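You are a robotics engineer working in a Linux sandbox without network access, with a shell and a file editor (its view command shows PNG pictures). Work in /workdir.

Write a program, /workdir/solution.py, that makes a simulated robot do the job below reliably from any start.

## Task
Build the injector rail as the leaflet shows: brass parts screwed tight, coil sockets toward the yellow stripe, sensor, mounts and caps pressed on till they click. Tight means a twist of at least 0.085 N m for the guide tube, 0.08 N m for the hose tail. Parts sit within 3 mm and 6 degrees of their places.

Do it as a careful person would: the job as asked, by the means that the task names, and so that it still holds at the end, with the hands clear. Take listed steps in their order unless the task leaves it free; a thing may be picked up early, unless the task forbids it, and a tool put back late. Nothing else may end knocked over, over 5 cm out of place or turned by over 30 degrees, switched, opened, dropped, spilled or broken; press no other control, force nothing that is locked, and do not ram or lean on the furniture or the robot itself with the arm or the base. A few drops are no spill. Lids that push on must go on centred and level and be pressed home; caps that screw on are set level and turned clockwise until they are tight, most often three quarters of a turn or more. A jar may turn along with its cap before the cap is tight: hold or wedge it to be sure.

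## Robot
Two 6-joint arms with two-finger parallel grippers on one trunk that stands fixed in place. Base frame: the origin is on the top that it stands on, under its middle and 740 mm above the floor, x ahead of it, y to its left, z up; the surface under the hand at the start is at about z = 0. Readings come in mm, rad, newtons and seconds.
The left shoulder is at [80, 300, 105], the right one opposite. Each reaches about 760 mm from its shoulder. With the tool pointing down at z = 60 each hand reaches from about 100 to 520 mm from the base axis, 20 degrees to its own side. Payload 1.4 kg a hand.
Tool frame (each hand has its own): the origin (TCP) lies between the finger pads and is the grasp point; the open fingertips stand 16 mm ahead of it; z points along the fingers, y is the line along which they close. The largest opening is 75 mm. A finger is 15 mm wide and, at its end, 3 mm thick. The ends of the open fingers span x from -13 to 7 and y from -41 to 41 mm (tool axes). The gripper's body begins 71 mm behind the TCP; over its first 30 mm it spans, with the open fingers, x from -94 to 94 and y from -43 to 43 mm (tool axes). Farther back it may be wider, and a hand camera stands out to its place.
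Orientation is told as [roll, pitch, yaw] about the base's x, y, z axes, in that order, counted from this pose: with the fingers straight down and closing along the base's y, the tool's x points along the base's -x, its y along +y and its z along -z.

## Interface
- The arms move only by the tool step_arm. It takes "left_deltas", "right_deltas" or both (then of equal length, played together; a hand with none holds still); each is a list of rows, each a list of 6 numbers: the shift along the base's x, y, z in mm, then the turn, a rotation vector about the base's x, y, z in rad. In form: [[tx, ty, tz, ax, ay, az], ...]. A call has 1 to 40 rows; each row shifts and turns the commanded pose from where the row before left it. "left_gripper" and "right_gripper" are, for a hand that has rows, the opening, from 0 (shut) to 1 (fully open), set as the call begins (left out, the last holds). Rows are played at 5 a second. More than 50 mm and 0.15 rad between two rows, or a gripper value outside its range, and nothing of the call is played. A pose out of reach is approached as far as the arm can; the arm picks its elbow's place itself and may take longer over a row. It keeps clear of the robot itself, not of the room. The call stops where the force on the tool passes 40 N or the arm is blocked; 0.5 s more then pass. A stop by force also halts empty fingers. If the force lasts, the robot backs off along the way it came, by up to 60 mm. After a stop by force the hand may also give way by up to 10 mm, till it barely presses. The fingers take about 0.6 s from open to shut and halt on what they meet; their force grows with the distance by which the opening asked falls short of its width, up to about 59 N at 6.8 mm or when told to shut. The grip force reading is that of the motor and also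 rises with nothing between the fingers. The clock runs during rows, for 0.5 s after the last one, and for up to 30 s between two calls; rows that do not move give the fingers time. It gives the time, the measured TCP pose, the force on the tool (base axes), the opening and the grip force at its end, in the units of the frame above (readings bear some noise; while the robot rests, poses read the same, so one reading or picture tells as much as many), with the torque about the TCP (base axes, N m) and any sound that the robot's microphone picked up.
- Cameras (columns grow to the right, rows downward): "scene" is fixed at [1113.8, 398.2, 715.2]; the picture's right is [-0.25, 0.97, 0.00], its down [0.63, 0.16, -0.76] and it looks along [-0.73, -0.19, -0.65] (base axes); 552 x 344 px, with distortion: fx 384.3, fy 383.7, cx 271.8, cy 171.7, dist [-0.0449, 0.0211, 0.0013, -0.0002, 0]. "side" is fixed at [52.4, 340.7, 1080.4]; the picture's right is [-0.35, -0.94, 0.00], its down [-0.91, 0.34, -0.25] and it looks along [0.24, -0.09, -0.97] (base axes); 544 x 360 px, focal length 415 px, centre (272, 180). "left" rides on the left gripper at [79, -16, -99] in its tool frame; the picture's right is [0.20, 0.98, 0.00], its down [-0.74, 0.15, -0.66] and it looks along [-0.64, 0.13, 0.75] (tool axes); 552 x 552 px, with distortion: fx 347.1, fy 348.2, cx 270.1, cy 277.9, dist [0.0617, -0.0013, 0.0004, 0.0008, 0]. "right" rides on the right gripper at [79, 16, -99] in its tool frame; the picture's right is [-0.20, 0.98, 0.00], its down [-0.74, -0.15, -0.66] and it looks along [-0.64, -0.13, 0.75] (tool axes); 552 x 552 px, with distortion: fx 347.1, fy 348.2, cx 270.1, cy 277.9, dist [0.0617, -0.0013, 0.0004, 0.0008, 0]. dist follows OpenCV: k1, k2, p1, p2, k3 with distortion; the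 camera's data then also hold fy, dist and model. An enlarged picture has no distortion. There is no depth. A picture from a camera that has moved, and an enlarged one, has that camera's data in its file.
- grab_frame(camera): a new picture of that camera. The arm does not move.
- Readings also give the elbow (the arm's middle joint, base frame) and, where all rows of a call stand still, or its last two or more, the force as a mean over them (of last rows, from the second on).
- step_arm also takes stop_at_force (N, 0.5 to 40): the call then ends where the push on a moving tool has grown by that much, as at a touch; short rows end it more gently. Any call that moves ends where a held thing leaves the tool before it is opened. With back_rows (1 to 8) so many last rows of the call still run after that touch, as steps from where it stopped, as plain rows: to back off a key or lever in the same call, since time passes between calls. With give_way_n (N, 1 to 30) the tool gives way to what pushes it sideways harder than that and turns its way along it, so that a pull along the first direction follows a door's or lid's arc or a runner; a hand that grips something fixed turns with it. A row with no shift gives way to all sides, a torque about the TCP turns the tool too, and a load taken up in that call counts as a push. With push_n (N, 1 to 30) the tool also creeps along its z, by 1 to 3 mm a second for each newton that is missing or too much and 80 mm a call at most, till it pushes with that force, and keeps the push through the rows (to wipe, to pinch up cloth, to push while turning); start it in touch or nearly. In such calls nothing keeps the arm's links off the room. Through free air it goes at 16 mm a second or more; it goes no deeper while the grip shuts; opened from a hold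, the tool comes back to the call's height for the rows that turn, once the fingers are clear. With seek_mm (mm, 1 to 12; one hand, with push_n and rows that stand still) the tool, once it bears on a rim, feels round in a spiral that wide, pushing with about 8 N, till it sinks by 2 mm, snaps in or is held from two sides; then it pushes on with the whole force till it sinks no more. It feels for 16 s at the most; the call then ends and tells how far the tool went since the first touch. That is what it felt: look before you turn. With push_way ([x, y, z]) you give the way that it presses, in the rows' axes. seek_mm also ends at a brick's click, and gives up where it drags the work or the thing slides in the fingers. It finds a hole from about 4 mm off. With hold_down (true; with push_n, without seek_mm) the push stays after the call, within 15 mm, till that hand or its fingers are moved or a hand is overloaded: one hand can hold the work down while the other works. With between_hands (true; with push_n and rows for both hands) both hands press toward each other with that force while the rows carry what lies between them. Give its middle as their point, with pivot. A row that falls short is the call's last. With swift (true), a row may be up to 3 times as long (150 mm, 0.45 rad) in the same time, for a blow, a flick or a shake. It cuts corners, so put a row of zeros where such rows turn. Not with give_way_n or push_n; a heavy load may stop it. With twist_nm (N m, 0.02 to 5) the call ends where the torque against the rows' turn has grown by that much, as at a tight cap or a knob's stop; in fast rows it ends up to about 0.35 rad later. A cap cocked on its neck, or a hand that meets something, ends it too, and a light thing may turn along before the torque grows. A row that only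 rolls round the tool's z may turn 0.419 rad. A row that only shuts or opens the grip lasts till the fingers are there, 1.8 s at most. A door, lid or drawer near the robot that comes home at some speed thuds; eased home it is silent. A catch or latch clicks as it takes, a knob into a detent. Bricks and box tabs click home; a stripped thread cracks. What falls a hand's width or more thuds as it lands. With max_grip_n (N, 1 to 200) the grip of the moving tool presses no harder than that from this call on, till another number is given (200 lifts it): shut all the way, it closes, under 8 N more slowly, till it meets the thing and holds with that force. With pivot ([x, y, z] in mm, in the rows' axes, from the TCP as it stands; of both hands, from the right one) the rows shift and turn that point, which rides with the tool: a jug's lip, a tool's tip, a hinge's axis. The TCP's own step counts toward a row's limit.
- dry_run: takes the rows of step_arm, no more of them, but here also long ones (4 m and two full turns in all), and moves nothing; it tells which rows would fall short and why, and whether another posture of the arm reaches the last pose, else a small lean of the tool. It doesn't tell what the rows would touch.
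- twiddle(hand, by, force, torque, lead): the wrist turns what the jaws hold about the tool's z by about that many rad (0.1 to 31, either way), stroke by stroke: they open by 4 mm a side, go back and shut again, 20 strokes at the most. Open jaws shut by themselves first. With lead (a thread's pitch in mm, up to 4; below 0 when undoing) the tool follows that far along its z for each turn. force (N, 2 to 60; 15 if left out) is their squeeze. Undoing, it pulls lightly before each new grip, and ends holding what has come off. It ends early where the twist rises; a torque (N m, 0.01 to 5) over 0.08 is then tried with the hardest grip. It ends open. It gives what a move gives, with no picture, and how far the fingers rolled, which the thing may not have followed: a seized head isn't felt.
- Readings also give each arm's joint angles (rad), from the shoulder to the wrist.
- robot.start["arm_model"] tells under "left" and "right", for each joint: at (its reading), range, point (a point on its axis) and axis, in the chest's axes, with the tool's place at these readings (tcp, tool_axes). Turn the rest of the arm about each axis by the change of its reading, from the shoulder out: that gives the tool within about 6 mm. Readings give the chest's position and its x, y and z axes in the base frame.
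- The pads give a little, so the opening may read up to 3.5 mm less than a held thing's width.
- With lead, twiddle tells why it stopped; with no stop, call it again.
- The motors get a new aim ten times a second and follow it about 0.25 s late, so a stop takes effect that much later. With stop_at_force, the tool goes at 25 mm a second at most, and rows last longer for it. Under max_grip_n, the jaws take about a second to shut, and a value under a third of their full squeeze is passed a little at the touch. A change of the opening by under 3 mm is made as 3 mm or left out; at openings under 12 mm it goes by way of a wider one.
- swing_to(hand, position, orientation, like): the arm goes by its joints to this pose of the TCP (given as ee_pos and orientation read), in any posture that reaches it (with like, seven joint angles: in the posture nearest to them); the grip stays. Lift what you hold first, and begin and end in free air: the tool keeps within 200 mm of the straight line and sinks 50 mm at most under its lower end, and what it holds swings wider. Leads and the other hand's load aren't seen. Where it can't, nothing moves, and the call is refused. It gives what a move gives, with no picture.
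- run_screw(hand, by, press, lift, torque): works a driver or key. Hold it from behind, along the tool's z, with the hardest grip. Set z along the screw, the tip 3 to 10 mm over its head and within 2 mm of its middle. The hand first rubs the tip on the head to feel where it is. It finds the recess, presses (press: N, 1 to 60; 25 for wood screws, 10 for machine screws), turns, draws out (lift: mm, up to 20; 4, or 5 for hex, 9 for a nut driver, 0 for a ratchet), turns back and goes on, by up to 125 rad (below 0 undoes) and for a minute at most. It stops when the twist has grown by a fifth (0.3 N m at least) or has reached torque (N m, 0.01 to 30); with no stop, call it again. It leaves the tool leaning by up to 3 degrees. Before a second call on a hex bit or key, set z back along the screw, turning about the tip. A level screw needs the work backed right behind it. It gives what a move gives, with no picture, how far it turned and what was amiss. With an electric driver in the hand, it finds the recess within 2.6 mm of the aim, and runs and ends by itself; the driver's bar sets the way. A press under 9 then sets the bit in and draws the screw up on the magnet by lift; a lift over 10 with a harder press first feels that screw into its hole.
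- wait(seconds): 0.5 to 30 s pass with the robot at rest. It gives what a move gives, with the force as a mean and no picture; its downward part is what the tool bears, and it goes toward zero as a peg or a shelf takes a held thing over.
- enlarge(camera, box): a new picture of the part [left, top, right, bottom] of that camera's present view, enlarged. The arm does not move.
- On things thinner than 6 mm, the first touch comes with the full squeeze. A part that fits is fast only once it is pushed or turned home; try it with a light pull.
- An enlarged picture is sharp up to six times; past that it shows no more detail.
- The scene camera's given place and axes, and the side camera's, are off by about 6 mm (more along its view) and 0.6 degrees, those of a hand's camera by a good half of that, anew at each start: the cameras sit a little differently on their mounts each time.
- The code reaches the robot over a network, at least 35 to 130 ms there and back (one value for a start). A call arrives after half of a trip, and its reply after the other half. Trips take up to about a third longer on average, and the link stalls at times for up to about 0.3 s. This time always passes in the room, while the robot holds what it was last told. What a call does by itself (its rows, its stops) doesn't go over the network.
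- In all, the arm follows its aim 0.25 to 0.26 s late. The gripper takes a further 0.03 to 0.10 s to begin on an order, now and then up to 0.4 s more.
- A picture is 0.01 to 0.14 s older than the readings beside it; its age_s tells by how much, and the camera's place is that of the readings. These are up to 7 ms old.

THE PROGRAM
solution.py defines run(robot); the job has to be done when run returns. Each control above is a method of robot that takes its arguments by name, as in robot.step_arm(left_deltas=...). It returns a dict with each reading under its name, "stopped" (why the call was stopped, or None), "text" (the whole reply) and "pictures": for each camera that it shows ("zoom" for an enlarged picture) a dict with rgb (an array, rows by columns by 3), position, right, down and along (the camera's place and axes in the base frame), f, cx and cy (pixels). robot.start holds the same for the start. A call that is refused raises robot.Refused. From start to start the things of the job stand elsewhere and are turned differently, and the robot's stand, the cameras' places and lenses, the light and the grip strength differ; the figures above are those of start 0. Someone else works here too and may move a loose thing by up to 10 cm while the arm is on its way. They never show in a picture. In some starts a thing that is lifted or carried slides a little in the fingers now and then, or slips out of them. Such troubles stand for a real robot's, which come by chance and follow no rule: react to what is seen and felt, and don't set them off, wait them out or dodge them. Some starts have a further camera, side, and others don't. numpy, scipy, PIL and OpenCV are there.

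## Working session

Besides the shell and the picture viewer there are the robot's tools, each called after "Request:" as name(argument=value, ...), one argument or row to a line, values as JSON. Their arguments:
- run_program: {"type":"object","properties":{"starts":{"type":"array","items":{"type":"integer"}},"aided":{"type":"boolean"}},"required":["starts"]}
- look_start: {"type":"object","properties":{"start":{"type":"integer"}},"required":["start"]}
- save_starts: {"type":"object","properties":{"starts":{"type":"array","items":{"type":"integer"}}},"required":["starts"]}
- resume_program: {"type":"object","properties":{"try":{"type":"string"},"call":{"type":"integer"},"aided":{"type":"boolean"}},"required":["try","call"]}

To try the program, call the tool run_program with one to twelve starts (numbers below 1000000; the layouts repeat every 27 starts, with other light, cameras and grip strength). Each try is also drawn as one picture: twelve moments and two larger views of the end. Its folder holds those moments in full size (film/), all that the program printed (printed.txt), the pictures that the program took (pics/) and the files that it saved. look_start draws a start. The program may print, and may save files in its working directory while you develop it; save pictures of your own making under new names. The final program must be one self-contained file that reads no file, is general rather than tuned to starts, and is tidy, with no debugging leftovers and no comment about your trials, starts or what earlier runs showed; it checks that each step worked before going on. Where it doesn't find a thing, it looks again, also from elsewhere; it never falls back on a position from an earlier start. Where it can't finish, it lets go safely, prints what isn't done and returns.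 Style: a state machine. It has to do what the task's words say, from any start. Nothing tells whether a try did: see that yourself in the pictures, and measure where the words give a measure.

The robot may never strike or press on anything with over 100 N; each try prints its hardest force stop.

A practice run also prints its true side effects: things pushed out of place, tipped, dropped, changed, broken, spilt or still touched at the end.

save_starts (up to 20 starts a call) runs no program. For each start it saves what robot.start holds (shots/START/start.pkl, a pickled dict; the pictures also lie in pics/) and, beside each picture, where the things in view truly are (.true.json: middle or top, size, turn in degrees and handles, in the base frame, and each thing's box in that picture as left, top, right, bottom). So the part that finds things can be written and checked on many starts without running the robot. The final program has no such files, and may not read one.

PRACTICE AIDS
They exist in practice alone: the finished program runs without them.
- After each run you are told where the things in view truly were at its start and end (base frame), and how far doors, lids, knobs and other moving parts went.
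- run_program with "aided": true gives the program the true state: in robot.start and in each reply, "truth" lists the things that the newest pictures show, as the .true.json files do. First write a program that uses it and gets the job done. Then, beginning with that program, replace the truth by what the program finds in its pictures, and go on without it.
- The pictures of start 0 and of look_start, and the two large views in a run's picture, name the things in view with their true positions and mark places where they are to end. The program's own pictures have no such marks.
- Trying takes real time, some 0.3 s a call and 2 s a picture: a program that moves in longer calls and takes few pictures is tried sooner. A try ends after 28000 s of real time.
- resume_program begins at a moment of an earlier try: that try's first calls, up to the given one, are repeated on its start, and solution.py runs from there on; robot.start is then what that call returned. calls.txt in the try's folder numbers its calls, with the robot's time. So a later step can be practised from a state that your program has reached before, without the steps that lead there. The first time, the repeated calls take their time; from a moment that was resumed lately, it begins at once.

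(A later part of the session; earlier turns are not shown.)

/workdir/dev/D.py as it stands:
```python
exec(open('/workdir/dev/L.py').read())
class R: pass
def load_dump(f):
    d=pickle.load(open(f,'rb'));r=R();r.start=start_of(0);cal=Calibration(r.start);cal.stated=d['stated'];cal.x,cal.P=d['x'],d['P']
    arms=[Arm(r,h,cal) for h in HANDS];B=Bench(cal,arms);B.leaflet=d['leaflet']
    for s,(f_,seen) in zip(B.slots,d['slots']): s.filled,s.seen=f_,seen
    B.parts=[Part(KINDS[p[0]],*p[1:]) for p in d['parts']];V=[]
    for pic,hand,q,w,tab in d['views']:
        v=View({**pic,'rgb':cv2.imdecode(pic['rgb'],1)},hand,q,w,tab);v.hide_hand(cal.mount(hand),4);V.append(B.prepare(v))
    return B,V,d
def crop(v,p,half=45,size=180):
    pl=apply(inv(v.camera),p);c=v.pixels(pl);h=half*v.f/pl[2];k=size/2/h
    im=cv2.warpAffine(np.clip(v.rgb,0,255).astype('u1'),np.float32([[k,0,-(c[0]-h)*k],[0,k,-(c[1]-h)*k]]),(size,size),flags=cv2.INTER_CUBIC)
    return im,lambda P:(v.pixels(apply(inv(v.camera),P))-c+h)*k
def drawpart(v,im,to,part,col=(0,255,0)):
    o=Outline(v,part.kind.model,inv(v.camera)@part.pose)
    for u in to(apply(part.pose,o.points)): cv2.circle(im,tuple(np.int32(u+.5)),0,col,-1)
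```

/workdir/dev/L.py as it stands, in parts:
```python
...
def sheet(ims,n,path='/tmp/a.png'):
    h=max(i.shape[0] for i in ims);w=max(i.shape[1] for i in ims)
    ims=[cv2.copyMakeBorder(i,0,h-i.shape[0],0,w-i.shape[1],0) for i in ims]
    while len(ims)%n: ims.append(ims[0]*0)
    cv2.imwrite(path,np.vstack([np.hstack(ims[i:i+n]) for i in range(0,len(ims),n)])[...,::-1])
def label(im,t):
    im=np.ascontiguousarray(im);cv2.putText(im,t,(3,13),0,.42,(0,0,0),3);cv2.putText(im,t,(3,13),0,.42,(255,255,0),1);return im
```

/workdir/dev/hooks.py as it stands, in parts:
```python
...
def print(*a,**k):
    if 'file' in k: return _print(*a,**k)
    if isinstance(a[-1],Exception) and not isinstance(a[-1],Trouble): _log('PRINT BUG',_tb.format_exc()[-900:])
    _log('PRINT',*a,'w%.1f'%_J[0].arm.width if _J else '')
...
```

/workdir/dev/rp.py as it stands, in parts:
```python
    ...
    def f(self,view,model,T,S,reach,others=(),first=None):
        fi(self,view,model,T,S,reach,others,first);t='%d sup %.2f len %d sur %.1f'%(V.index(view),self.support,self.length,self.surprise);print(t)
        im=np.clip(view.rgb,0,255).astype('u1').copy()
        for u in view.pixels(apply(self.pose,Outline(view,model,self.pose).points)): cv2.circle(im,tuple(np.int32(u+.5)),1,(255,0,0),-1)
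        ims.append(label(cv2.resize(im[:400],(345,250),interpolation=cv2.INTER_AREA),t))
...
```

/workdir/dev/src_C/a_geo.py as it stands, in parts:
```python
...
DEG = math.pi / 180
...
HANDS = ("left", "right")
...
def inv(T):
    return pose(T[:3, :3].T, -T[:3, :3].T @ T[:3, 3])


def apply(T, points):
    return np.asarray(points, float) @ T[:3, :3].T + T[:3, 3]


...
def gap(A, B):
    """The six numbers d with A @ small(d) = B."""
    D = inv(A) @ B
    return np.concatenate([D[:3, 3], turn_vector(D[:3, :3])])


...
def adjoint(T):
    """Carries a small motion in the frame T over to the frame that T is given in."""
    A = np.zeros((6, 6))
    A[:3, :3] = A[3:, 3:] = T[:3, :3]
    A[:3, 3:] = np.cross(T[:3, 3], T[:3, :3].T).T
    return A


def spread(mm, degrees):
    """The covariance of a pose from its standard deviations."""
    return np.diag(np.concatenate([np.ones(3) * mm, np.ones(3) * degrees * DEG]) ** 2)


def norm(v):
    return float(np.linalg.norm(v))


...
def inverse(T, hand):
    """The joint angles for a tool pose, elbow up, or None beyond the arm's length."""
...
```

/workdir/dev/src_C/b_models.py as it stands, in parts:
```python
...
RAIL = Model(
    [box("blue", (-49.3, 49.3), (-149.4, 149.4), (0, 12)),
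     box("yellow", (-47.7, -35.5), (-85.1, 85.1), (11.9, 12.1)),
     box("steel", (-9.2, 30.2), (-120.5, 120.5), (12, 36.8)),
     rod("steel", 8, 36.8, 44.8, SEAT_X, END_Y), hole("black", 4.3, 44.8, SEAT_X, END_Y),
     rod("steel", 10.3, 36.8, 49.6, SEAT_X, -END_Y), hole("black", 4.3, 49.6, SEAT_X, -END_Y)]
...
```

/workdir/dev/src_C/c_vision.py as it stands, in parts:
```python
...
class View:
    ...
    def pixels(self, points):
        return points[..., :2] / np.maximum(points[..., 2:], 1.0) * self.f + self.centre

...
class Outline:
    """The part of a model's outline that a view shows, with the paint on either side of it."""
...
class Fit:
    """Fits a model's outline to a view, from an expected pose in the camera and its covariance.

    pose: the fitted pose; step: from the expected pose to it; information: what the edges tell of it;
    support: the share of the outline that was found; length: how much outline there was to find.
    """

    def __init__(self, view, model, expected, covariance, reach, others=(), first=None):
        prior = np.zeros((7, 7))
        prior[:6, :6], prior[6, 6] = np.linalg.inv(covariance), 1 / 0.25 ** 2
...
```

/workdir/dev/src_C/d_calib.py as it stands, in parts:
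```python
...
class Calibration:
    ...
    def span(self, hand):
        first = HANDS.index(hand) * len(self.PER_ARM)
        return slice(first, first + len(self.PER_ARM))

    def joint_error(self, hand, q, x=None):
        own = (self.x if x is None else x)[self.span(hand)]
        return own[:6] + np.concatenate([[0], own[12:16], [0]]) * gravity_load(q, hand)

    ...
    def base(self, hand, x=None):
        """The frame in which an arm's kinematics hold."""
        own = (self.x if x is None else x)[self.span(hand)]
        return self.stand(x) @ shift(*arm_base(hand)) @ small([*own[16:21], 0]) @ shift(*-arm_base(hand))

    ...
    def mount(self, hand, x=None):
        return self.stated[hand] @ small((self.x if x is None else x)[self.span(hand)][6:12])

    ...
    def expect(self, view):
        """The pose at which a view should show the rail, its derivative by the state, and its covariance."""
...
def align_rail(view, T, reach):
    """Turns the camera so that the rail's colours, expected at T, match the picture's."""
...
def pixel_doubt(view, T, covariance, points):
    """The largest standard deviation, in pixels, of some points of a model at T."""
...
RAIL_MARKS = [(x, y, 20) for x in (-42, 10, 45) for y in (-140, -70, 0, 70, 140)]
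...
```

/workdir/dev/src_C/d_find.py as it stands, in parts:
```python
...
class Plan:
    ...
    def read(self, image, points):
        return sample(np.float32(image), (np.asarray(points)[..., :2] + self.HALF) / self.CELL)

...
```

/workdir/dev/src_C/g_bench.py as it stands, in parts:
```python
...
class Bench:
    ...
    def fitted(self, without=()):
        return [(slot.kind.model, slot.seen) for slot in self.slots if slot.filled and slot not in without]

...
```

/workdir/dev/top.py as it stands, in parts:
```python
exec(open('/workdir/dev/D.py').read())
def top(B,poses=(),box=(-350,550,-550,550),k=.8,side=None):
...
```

View /tmp/a.png

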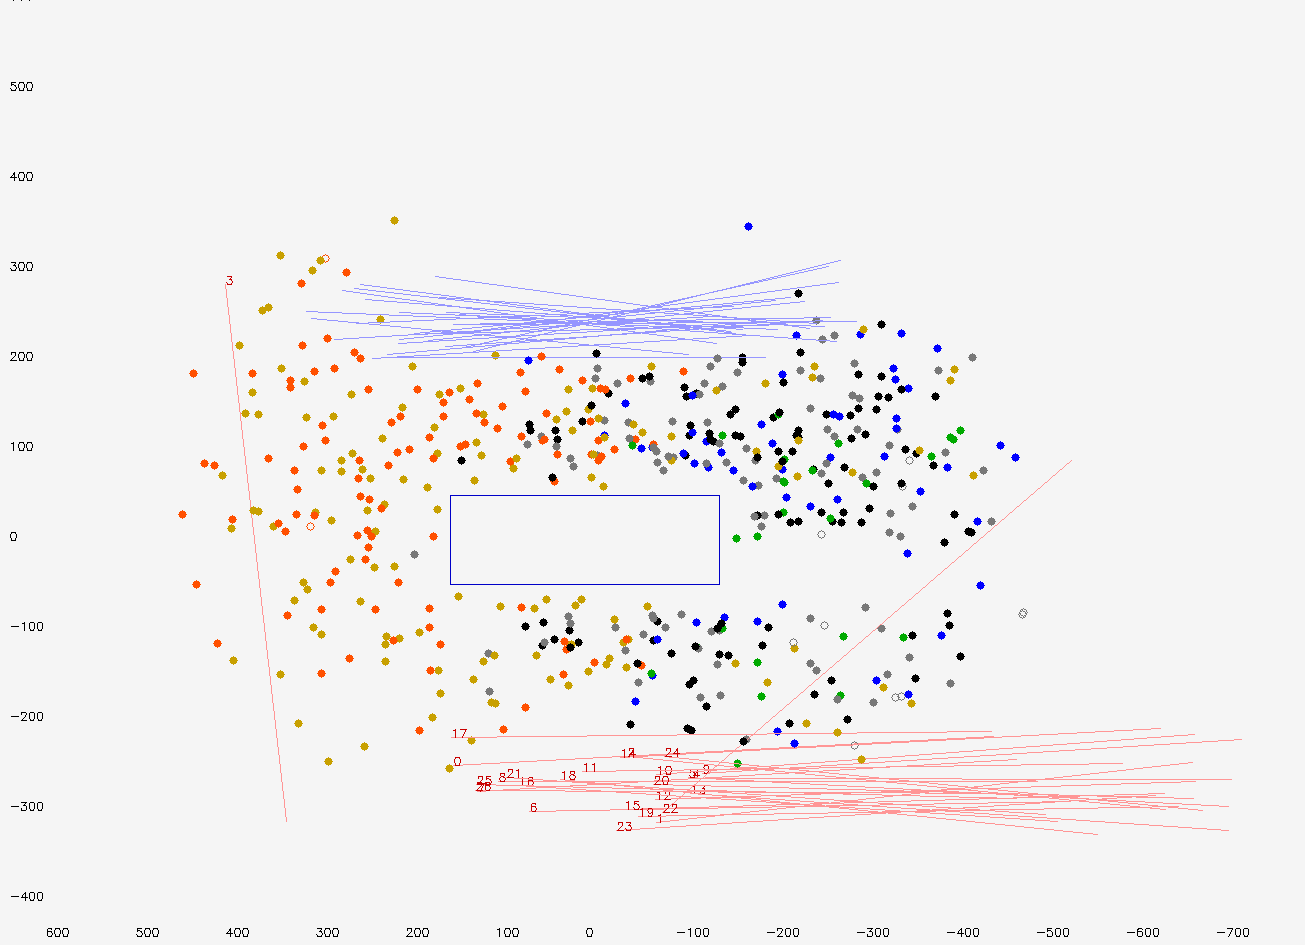

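```bash
cd /workdir; cat > dev/rej.py <<'E'
exec(open('/workdir/dev/D.py').read())
def draw(v,T,t):
    im=np.clip(v.rgb,0,255).astype('u1').copy()
    for u in v.pixels(apply(T,Outline(v,RAIL,T).points)): cv2.circle(im,tuple(np.int32(u+.5)),1,(255,0,0),-1)
    return label(im[:380],t)
ims=[]
for f in sys.argv[1:]:
    B,V,d=load_dump(f);v=V[0];cal=B.calibration
    T,J,S=cal.expect(v);oth=[(m,inv(v.camera)@P) for m,P in B.fitted()]
    A=adjoint(inv(T));S2=S+A@spread(4,2)@A.T
    fit=Fit(v,RAIL,T,S2,10*v.f/max(norm(T[:3,3]),120),oth,align_rail(v,T,40))
    tool=cal.tool(v.hand,v.q);true=inv(fit.pose)@inv(cal.mount(v.hand))
    print(f[-20:],v.hand,v.q,'doubt %.1f'%pixel_doubt(v,T,S,RAIL_MARKS),'sup %.2f'%fit.support,(true-tool)[:3,3],gap(tool,true)[3:]/DEG,'dq',(inverse(inv(cal.base(v.hand))@true,v.hand)-v.q-cal.joint_error(v.hand,v.q))/DEG)
    ims+=[draw(v,T,'expected'),draw(v,fit.pose,'%.2f'%fit.support)]
for h in HANDS: print(h,(cal.x/cal.sigma)[cal.span(h)],'\n  ',(np.sqrt(np.diag(cal.P))/cal.sigma)[cal.span(h)])
sheet(ims,2)
E
python dev/rej.py runs/029_start84/d_2990_seated.pkl runs/029_start84/d_2999_seated.pkl; grep -E "look (ok|REJ)" runs/029_start84/log.txt | awk '{printf "%d:%s/%s ", $1, $5, $9}' | cut -c1-2200
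```

```text
84/d_2990_seated.pkl right [ 0.6   0.73  0.89  1.15 -0.34 -0.69] doubt 3.3 sup 0.41 [ 1.33 -0.41 -1.12] [ 0.45  0.31 -0.11] dq [ 0.14  1.22 -1.98  1.36 -0.23 -0.21]
31:0.74/0.8 34:0.76/2.4 37:0.52/1.2 43:0.62/1.2 47:0.46/1.6 50:0.63/3.0 52:0.63/2.0 55:0.72/1.2 72:0.51/2.1 111:0.56/2.5 148:0.55/2.5 183:0.35/1.9 186:0.61/2.1 189:0.83/1.2 193:0.86/1.8 197:0.64/2.3 199:0.87/1.0 202:0.81/1.2 208:0.51/1.7 213:0.88/2.1 239:0.67/2.5 252:0.66/1.7 271:0.64/1.7 283:0.64/1.1 444:0.94/0.9 454:0.82/5.0 805:0.28/3.2 1185:0.53/1.7 1271:0.56/2.7 1274:0.56/2.2 1288:0.56/1.8 1505:0.51/2.3 1512:0.49/2.1 1514:0.48/1.4 1517:0.52/2.3 1564:0.70/1.4 1568:0.69/2.0 1579:0.67/1.1 1747:0.86/1.0 1753:0.85/1.7 1757:0.85/1.8 1764:0.85/1.8 1766:0.78/1.7 1769:0.87/2.1 1837:0.38/3.0 1850:0.44/1.9 2009:0.72/2.3 2015:0.71/1.5 2017:0.56/1.2 2020:0.62/2.0 2113:0.89/2.6 2133:0.85/1.3 2136:0.88/1.9 2177:0.89/0.7 2186:0.91/1.4 2199:0.88/0.9 2410:0.77/5.4 2558:0.68/1.6 2569:0.71/2.1 2751:0.57/1.9 2757:0.59/2.3 2759:0.60/1.7 2762:0.65/2.3 2970:0.38/1.7 2990:0.40/1.2 2999:0.30/3.9 3003:0.84/1.5 3003:0.85/1.3 3018:0.34/3.8 3022:0.77/0.8 3022:0.75/0.8 3096:0.75/1.5 3115:0.77/1.2 3198:0.91/1.2 3203:0.89/1.3 3215:0.88/1.1 3218:0.85/0.6 3247:0.47/0.7 3265:0.54/0.6 3268:0.64/1.0 3291:0.72/1.7 3296:0.73/1.5 3307:0.65/0.9 3322:0.69/0.7 3325:0.57/1.3 3347:0.39/1.0 3413:0.62/1.7 3426:0.60/1.0 3438:0.61/1.5 3442:0.57/2.1 3442:0.58/2.2 3442:0.57/2.0 3442:0.58/2.1 Traceback (most recent call last):
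  File "/workdir/dev/rej.py", line 13, in <module>
    print(f[-20:],v.hand,v.q,'doubt %.1f'%pixel_doubt(v,T,S,RAIL_MARKS),'sup %.2f'%fit.support,(true-tool)[:3,3],gap(tool,true)[3:]/DEG,'dq',(inverse(inv(cal.base(v.hand))@true,v.hand)-v.q-cal.joint_error(v.hand,v.q))/DEG)
                                                                                                                                              ~~~~~~~~~~~~~~~~~~~~~~~~~~~~~~~~~~~~~~~~~~^~~~
TypeError: unsupported operand type(s) for -: 'NoneType' and 'float'
```

View /tmp/a.png

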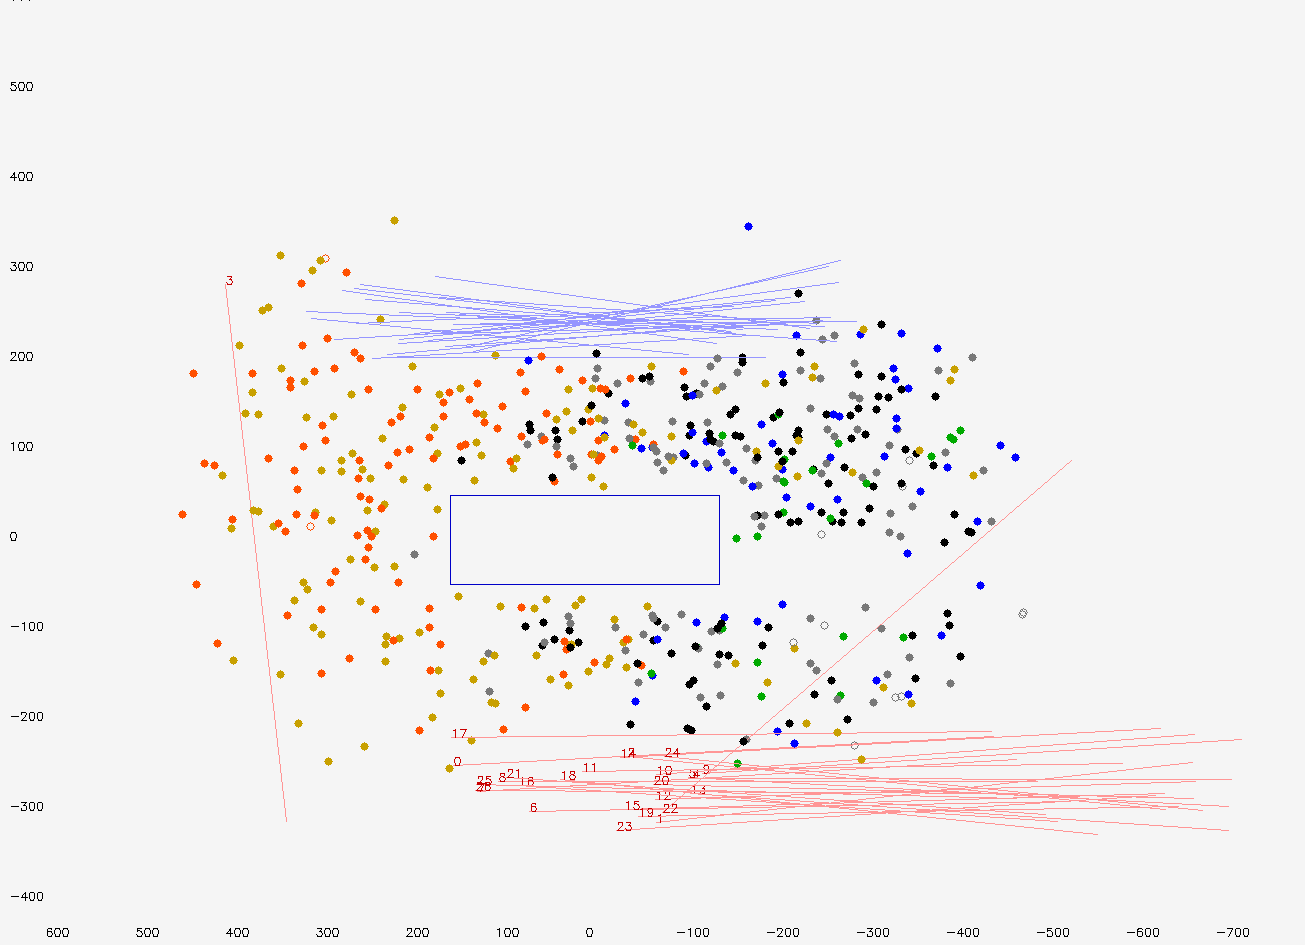

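```bash
cd /workdir && ls && wc -l src/*.py && cat src/a_geo.py src/b_models.py src/b_parts.py
```

```text
dev
pics
runs
shots
solution.py
src
start0
   179 src/a_geo.py
    96 src/b_models.py
    81 src/b_parts.py
   232 src/c_vision.py
   185 src/d_calib.py
   289 src/d_find.py
   181 src/e_room.py
   161 src/f_arm.py
   156 src/g_bench.py
   333 src/h_plan.py
   161 src/i_eyes.py
   478 src/j_job.py
  2532 total
"""Builds the injector rail.

The hand cameras find the rail and calibrate the arms against it; all poses are then kept in the rail's frame, in mm.
Each part is found, regrasped until it points the right way, set in its place, fastened and checked in a new picture.
"""
import itertools
import math

import cv2
import numpy as np
from scipy.spatial import ConvexHull

DEG = math.pi / 180
UP = np.array([0.0, 0.0, 1.0])
HANDS = ("left", "right")


# ------------------------------------------------------------------ geometry

def rx(a):
    c, s = math.cos(a), math.sin(a)
    return np.array([[1, 0, 0], [0, c, -s], [0, s, c]])


def ry(a):
    c, s = math.cos(a), math.sin(a)
    return np.array([[c, 0, s], [0, 1, 0], [-s, 0, c]])


def rz(a):
    c, s = math.cos(a), math.sin(a)
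    return np.array([[c, -s, 0], [s, c, 0], [0, 0, 1]])


def turn(vector):
    return cv2.Rodrigues(np.asarray(vector, float))[0]


def turn_vector(R):
    axis = np.array([R[2, 1] - R[1, 2], R[0, 2] - R[2, 0], R[1, 0] - R[0, 1]]) / 2
    sine, cosine = math.sqrt(axis @ axis), (R[0, 0] + R[1, 1] + R[2, 2] - 1) / 2
    if sine < 1e-4:
        return axis if cosine > 0 else cv2.Rodrigues(np.ascontiguousarray(R))[0].ravel()
    return axis * math.atan2(sine, cosine) / sine


def pose(R=None, p=(0, 0, 0)):
    T = np.eye(4)
    T[:3, 3] = p
    if R is not None:
        T[:3, :3] = R
    return T


def shift(x=0.0, y=0.0, z=0.0):
    return pose(p=(x, y, z))


def flat(x, y, yaw):
    return pose(rz(yaw), (x, y, 0))


def heading(T):
    return math.atan2(T[1, 0], T[0, 0])


def inv(T):
    return pose(T[:3, :3].T, -T[:3, :3].T @ T[:3, 3])


def apply(T, points):
    return np.asarray(points, float) @ T[:3, :3].T + T[:3, 3]


def small(d):
    """The pose that shifts by d[:3] and turns by d[3:]."""
    return pose(turn(d[3:]), d[:3])


def gap(A, B):
    """The six numbers d with A @ small(d) = B."""
    D = inv(A) @ B
    return np.concatenate([D[:3, 3], turn_vector(D[:3, :3])])


def between(A, B, mm, rad):
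    """Even steps from one pose to another, none longer than given."""
    d = gap(A, B)
    n = max(1, math.ceil(max(norm(d[:3]) / mm, norm(d[3:]) / rad)))
    return [A @ small(d * (i + 1) / n) for i in range(n)]


def adjoint(T):
    """Carries a small motion in the frame T over to the frame that T is given in."""
    A = np.zeros((6, 6))
    A[:3, :3] = A[3:, 3:] = T[:3, :3]
    A[:3, 3:] = np.cross(T[:3, 3], T[:3, :3].T).T
    return A


def spread(mm, degrees):
    """The covariance of a pose from its standard deviations."""
    return np.diag(np.concatenate([np.ones(3) * mm, np.ones(3) * degrees * DEG]) ** 2)


def norm(v):
    return float(np.linalg.norm(v))


def angle(a, b):
    return math.acos(np.clip(np.dot(a, b) / norm(a) / norm(b), -1, 1))


def wrap(a):
    return (a + math.pi) % (2 * math.pi) - math.pi


# ---------------------------------------------------------------- kinematics

DOWN = np.diag([-1.0, 1.0, -1.0])
SIDE = {"left": 1, "right": -1}
UPPER_ARM, FOREARM, FOREARM_BEND, WRIST_LINK = 264.0, 252.24, 0.2402, 74.0
WRIST_TO_TCP = np.array([44.0, 0.0, 166.3])
JOINT_LOW = np.array([-2.58, -1.536, 0.035, -1.536, -1.536, -2.059])
JOINT_HIGH = np.array([2.58, 2.059, 3.054, 1.536, 1.536, 2.059])


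def arm_base(hand):
    return np.array([60.0, 300.0 * SIDE[hand], 105.0])


def skeleton(q, hand):
    """Shoulder, elbow, wrist pitch and wrist yaw joints, and the tool's pose."""
    c, s = math.cos(q[0]), math.sin(q[0])
    pitch = q[1] + q[2] + q[3]
    r, z, joints = 20.0, 105.0, []
    for length, a in ((0, 0), (UPPER_ARM, q[1]), (FOREARM, q[1] + q[2] - FOREARM_BEND), (WRIST_LINK, pitch)):
        r, z = r + length * math.sin(a), z + length * math.cos(a)
        joints.append((60 + r * c, 300 * SIDE[hand] + r * s, z))
    R = rz(q[0]) @ ry(pitch) @ rx(-q[4]) @ rz(-q[5])
    return joints, pose(R, R @ WRIST_TO_TCP + joints[3])


def forward(q, hand):
    return skeleton(q, hand)[1]


def inverse(T, hand):
    """The joint angles for a tool pose, elbow up, or None beyond the arm's length."""
    R = T[:3, :3]
    wrist = T[:3, 3] - R @ WRIST_TO_TCP - arm_base(hand)
    swing = math.atan2(wrist[1], wrist[0])
    A = rz(-swing) @ R
    yaw = math.asin(min(1.0, max(-1.0, A[1, 2])))
    pitch = math.atan2(A[0, 2], A[2, 2]) % (2 * math.pi)
    B = (ry(pitch) @ rx(-yaw)).T @ A
    r = math.hypot(wrist[0], wrist[1]) - 20 - WRIST_LINK * math.sin(pitch)
    z = wrist[2] - WRIST_LINK * math.cos(pitch)
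    c = (r * r + z * z - UPPER_ARM ** 2 - FOREARM ** 2) / (2 * UPPER_ARM * FOREARM)
    if abs(c) > 1:
        return None
    bend = math.acos(c)
    shoulder = math.atan2(r, z) - math.atan2(FOREARM * math.sin(bend), UPPER_ARM + FOREARM * c)
    elbow = bend + FOREARM_BEND
    return np.array([swing, shoulder, elbow, pitch - shoulder - elbow, yaw, -math.atan2(B[1, 0], B[0, 0])])


def joint_room(q):
    """How far the joint nearest to its end still is from it."""
    if q is None:
        return -1.0
    return min((q - JOINT_LOW).min(), (JOINT_HIGH - q).min(), q[2] - FOREARM_BEND - 0.1)


def read_pose(reading, hand):
    roll, pitch, yaw = reading[hand + "_orientation"]
    return pose(rz(yaw) @ ry(pitch) @ rx(roll) @ DOWN, reading[hand + "_ee_pos"])


# -------------------------------------------------------------------- models

class Model:
    """A rigid thing made of convex solids, each given as (paint, corner points)."""

    def __init__(self, solids, spacing=2.0):
        self.paints = np.array([paint for paint, _ in solids])
        self.corners = [np.array(points, float) for _, points in solids]
        self.points = np.concatenate(self.corners)
        self.centres = np.array([(p.min(0) + p.max(0)) / 2 for p in self.corners])
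        self.radii = np.array([np.linalg.norm(p - c, axis=1).max() for p, c in zip(self.corners, self.centres)])
        planes, samples = [], []
        for k, points in enumerate(self.corners):
            hull = ConvexHull(points)
            planes.append(np.unique(hull.equations.round(5), axis=0))
            for face, others in enumerate(hull.neighbors):
                for j, other in enumerate(others):
                    one, two = hull.equations[face], hull.equations[other]
                    if other > face and one[:3] @ two[:3] < 0.9999:
                        a, b = points[np.delete(hull.simplices[face], j)]
                        n = max(1, round(norm(b - a) / spacing))
                        rest = np.concatenate([(b - a) / norm(b - a), one, two, [k, norm(b - a) / n]])
                        samples += [np.concatenate([a + (b - a) * (i + 0.5) / n, rest]) for i in range(n)]
        most = max(map(len, planes))
        self.planes = np.array([np.concatenate([p, p[[0] * (most - len(p))]]) for p in planes])
        self.samples = np.array(samples)

    def outline(self, eye):
        """Points on the solids' outlines as seen from eye: place, tangent, outward way, solid, length."""
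        s, eye = self.samples, np.append(eye, 1)
        s = s[(s[:, 6:10] @ eye > 0) != (s[:, 10:14] @ eye > 0)]
        return s[:, :3], s[:, 3:6], s[:, 6:9] + s[:, 10:13], s[:, 14].astype(int), s[:, 15]

    def hit(self, eye, rays):
        """For rays of unit length: the distance to the first solid met, and which that is."""
        to = self.centres - eye
        along = rays @ to.T
        ray, solid = np.nonzero((to * to).sum(1) - along ** 2 < self.radii ** 2)
        slope = np.einsum("nfk,nk->nf", self.planes[solid, :, :3], rays[ray])
        t = -(self.planes @ np.append(eye, 1))[solid] / np.where(np.abs(slope) < 1e-9, 1e-9, slope)
        enter = np.where(slope <= -1e-9, t, -np.inf).max(1, initial=-np.inf)
        leave = np.where(slope > -1e-9, t, np.inf).min(1, initial=np.inf)
        met = (enter < leave) & (enter > 0)
        table = np.full(along.shape, np.inf)
        table[ray[met], solid[met]] = enter[met]
        return table.min(1), table.argmin(1)


def box(paint, x, y, z):
    return paint, list(itertools.product(x, y, z))


def lathe(paint, profile, x=0.0, y=0.0, sides=32):
    """A solid about an upright axis, from (height, radius) pairs."""
    around = np.arange(sides) * 2 * math.pi / sides
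    return paint, [(x + r * math.cos(a), y + r * math.sin(a), z) for z, r in profile for a in around]


def rod(paint, r, z0, z1, x=0.0, y=0.0, sides=32):
    return lathe(paint, [(z0, r), (z1, r)], x, y, sides)


def hole(paint, r, z, x=0.0, y=0.0):
    return rod(paint, r, z - 0.05, z + 0.05, x, y)


SEAT_X, SEAT_YS, END_Y, PEG_X = 10.5, (-63.0, -21.0, 21.0, 63.0), 104.0, -30.0
RAIL = Model(
    [box("blue", (-49.3, 49.3), (-149.4, 149.4), (0, 12)),
     box("yellow", (-47.7, -35.5), (-85.1, 85.1), (11.9, 12.1)),
     box("steel", (-9.2, 30.2), (-120.5, 120.5), (12, 36.8)),
     rod("steel", 8, 36.8, 44.8, SEAT_X, END_Y), hole("black", 4.3, 44.8, SEAT_X, END_Y),
     rod("steel", 10.3, 36.8, 49.6, SEAT_X, -END_Y), hole("black", 4.3, 49.6, SEAT_X, -END_Y)]
    + [box("steel", (-42.1, -9.2), (y - 12.5, y + 12.5), (12, 24.6)) for y in (-END_Y, END_Y)]
    + [rod("steel", 8.5, 36.8, 44.9, SEAT_X, y) for y in SEAT_YS]
    + [hole("black", 6.5, 44.9, SEAT_X, y) for y in SEAT_YS]
    + [rod("steel", 3, 24.6, 33.5, PEG_X, y, sides=12) for y in (-END_Y, END_Y)]
    + [box("unsure", (-1, 22), (s * 120.5, s * 137), (12, 29)) for s in (1, -1)]
    + [box("unsure", (-33, -9), (y - 4, y + 4), (18, 26)) for y in SEAT_YS], spacing=5.0)

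RINGS = [(-40.0, -280.0 + 38.5 * i) for i in range(-2, 3)]
HOLDER = Model([box("unsure", (-55, -25), (-385, -175), (0, 4))] + [rod("unsure", 11, 4, 12, x, y, 12) for x, y in RINGS])
LEAFLET = Model([("unsure", [(x, y, z) for y in (-215, 215) for x, z in ((0, 0), (145, 262), (195, 0))])], spacing=500)

FINGER = [("black", [(x, y, z) for z, back, thick in part for x in (back, 4.8) for y in (0, thick)])
          for part in ([(16, -4.8, 2.5), (-12, -30, 6)], [(-12, -30, 6), (-49, -64, 20.5), (-57, -64, 20.5)])]
FINGER += [box("black", (-88, -50), (0, 21), (-57, -42)), box("black", (-93, 5), (-30, 22), (-66, -54))]
PALM = [box("black", (-93, 5), (-48, 48), (-80, -57)), rod("black", 30, -170, -78, -44, sides=12)]


def hand_solids(width):
    """The corner points of the hand's solids in the tool frame."""
    fingers = [(np.array(p) + [0, width / 2, 0]) * [1, s, 1] for s in (1, -1) for _, p in FINGER]
    return fingers + [np.array(p, float) for _, p in PALM]


def nut(z0, z1):
    """The brass parts' hexagon, with a flat toward +x."""
    paint, points = rod("brass", 13.3, z0, z1, sides=6)
    return paint, np.array(points) @ rz(30 * DEG).T


LYING = ("lying", "rolled")


class Kind:
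    """A sort of part. Its frame has the origin in its foot and z along its axis.

    radius and body: the radius and the ends of the section that the fingers take; grips: the best heights on it;
    stances: how it can rest, with the tilt of its axis; rare: the stances that it has only after a fall;
    roll: how far it is rolled to one side or the other when lying; gloss: faces that may mirror the lamps.
    """

    def __init__(self, name, paint, solids, radius, body, grips, stances, rare=(), roll=0, gloss=()):
        self.name, self.paint, self.model = name, paint, Model(solids)
        self.looks = [self.model, Model([*solids, *gloss])] if gloss else [self.model]
        self.radius, self.body, self.grips, self.rare = radius, body, grips, rare
        self.length, self.skin = self.model.points[:, 2].max(), self.model.samples[:, :3]
        self.stances = {}
        for stance, tilt in stances.items():
            T = pose(ry(tilt * DEG) @ rz({"lying": roll, "rolled": -roll}.get(stance, 0) * DEG))
            self.stances[stance] = self.resting(T @ shift(z=-self.length / 2))

    def resting(self, T):
        """A pose moved up or down until the part touches the table."""
        return shift(z=-apply(T, self.model.points)[:, 2].min()) @ T


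PLUNGER = Kind("plunger", "steel",
               [lathe("steel", [(2.4, 6), (25, 6), (25.8, 5.2)]), rod("red", 5.9, 0, 2.4), hole("shine", 5.2, 25.8)],
               6, (0, 25.8), (19, 22), {"upright": 0, "lying": 90, "inverted": 180})
TUBE = Kind("guide tube", "brass",
            [nut(0, 11.8), lathe("brass", [(11.8, 8.5), (38.8, 8.5), (40.2, 7.1)]),
             lathe("brass", [(40.2, 3.5), (47.2, 3.5), (48, 2.7)])],
            8.5, (11.8, 39.5), (30, 33), {"lying": 97.3, "upright": 0})
TAIL = Kind("hose tail", "brass", [nut(0, 14.3), lathe("brass", [(14.3, 5.3), (22, 6.3), (33, 6.3), (40, 5)])],
            6.3, (14.3, 39), (29, 32), {"lying": 104, "upright": 0})
SENSOR = Kind("sensor", "green",
              [lathe("brass", [(0, 3.3), (0.7, 4), (10.8, 4)]), rod("green", 9, 10.8, 29.3),
               rod("black", 6.5, 29.3, 37)],
              9, (10.8, 29.3), (22,), {"lying": 90, "inverted": 180})
MOUNT = Kind("mount", "blue",
             [lathe("blue", [(0, 10), (14, 10), (15, 9)]), rod("steel", 8.9, 15, 15.8), rod("steel", 2.4, 15.8, 25)],
             10, (0, 15.8), (11, 14), {"lying": 90, "upright": 0})
COIL = Kind("coil", "orange",
            [rod("steel", 15, 0, 1.6), rod("orange", 14.9, 1.6, 25.2), rod("steel", 15, 25.2, 26.8),
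             hole("orange", 8.7, 0), hole("orange", 8.7, 26.8), box("black", (12, 27), (-7.8, 7.8), (10.2, 23))],
            15, (0, 26.8), (20, 23), {"upright": 0, "lying": 90, "rolled": 90, "inverted": 180},
            rare=("lying", "rolled", "inverted"), roll=74)
CAP = Kind("cap", "black", [lathe("black", [(0, 11.5), (14, 11.5), (15, 10.5)])],
           11.5, (0, 15), (11.5, 14), {"upright": 0, "lying": 90, "inverted": 180},
           rare=("lying", "inverted"), gloss=[hole("shine", 10.5, 15), hole("shine", 11.4, 0)])
KINDS = (PLUNGER, TUBE, TAIL, SENSOR, MOUNT, COIL, CAP)


class Slot:
    """A part's place on the rail, with the height of its foot when home, set on loosely, and meeting its seat."""

    def __init__(self, kind, x, y, home, rest, entry, fastening=None, needs=None):
        self.kind, self.rest, self.entry, self.fastening, self.needs = kind, rest, entry, fastening, needs
        self.pose = self.seen = pose(rz(math.pi), (x, y, home))
        self.filled = self.fast = self.done = False
        self.effort = self.misses = self.searches = 0
        self.viewpoints, self.unseen = [], []


def assembly():
    """The slots, in the leaflet's order."""
    plungers = [Slot(PLUNGER, SEAT_X, y, 38, 38, 45) for y in SEAT_YS]
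    tubes = [Slot(TUBE, SEAT_X, y, 38, 42, 64, "screw", under) for y, under in zip(SEAT_YS, plungers)]
    fittings = [Slot(MOUNT, PEG_X, y, 26, 27.5, 34, "press") for y in (-END_Y, END_Y)]
    fittings += [Slot(SENSOR, SEAT_X, -END_Y, 40, 42, 50, "press"), Slot(TAIL, SEAT_X, END_Y, 38, 42, 45, "screw")]
    coils = [Slot(COIL, SEAT_X, y, 50, 50, 86, None, under) for y, under in zip(SEAT_YS, tubes)]
    caps = [Slot(CAP, SEAT_X, y, 78, 79.5, 86, "press", under) for y, under in zip(SEAT_YS, coils)]
    return plungers + tubes + fittings + coils + caps
```

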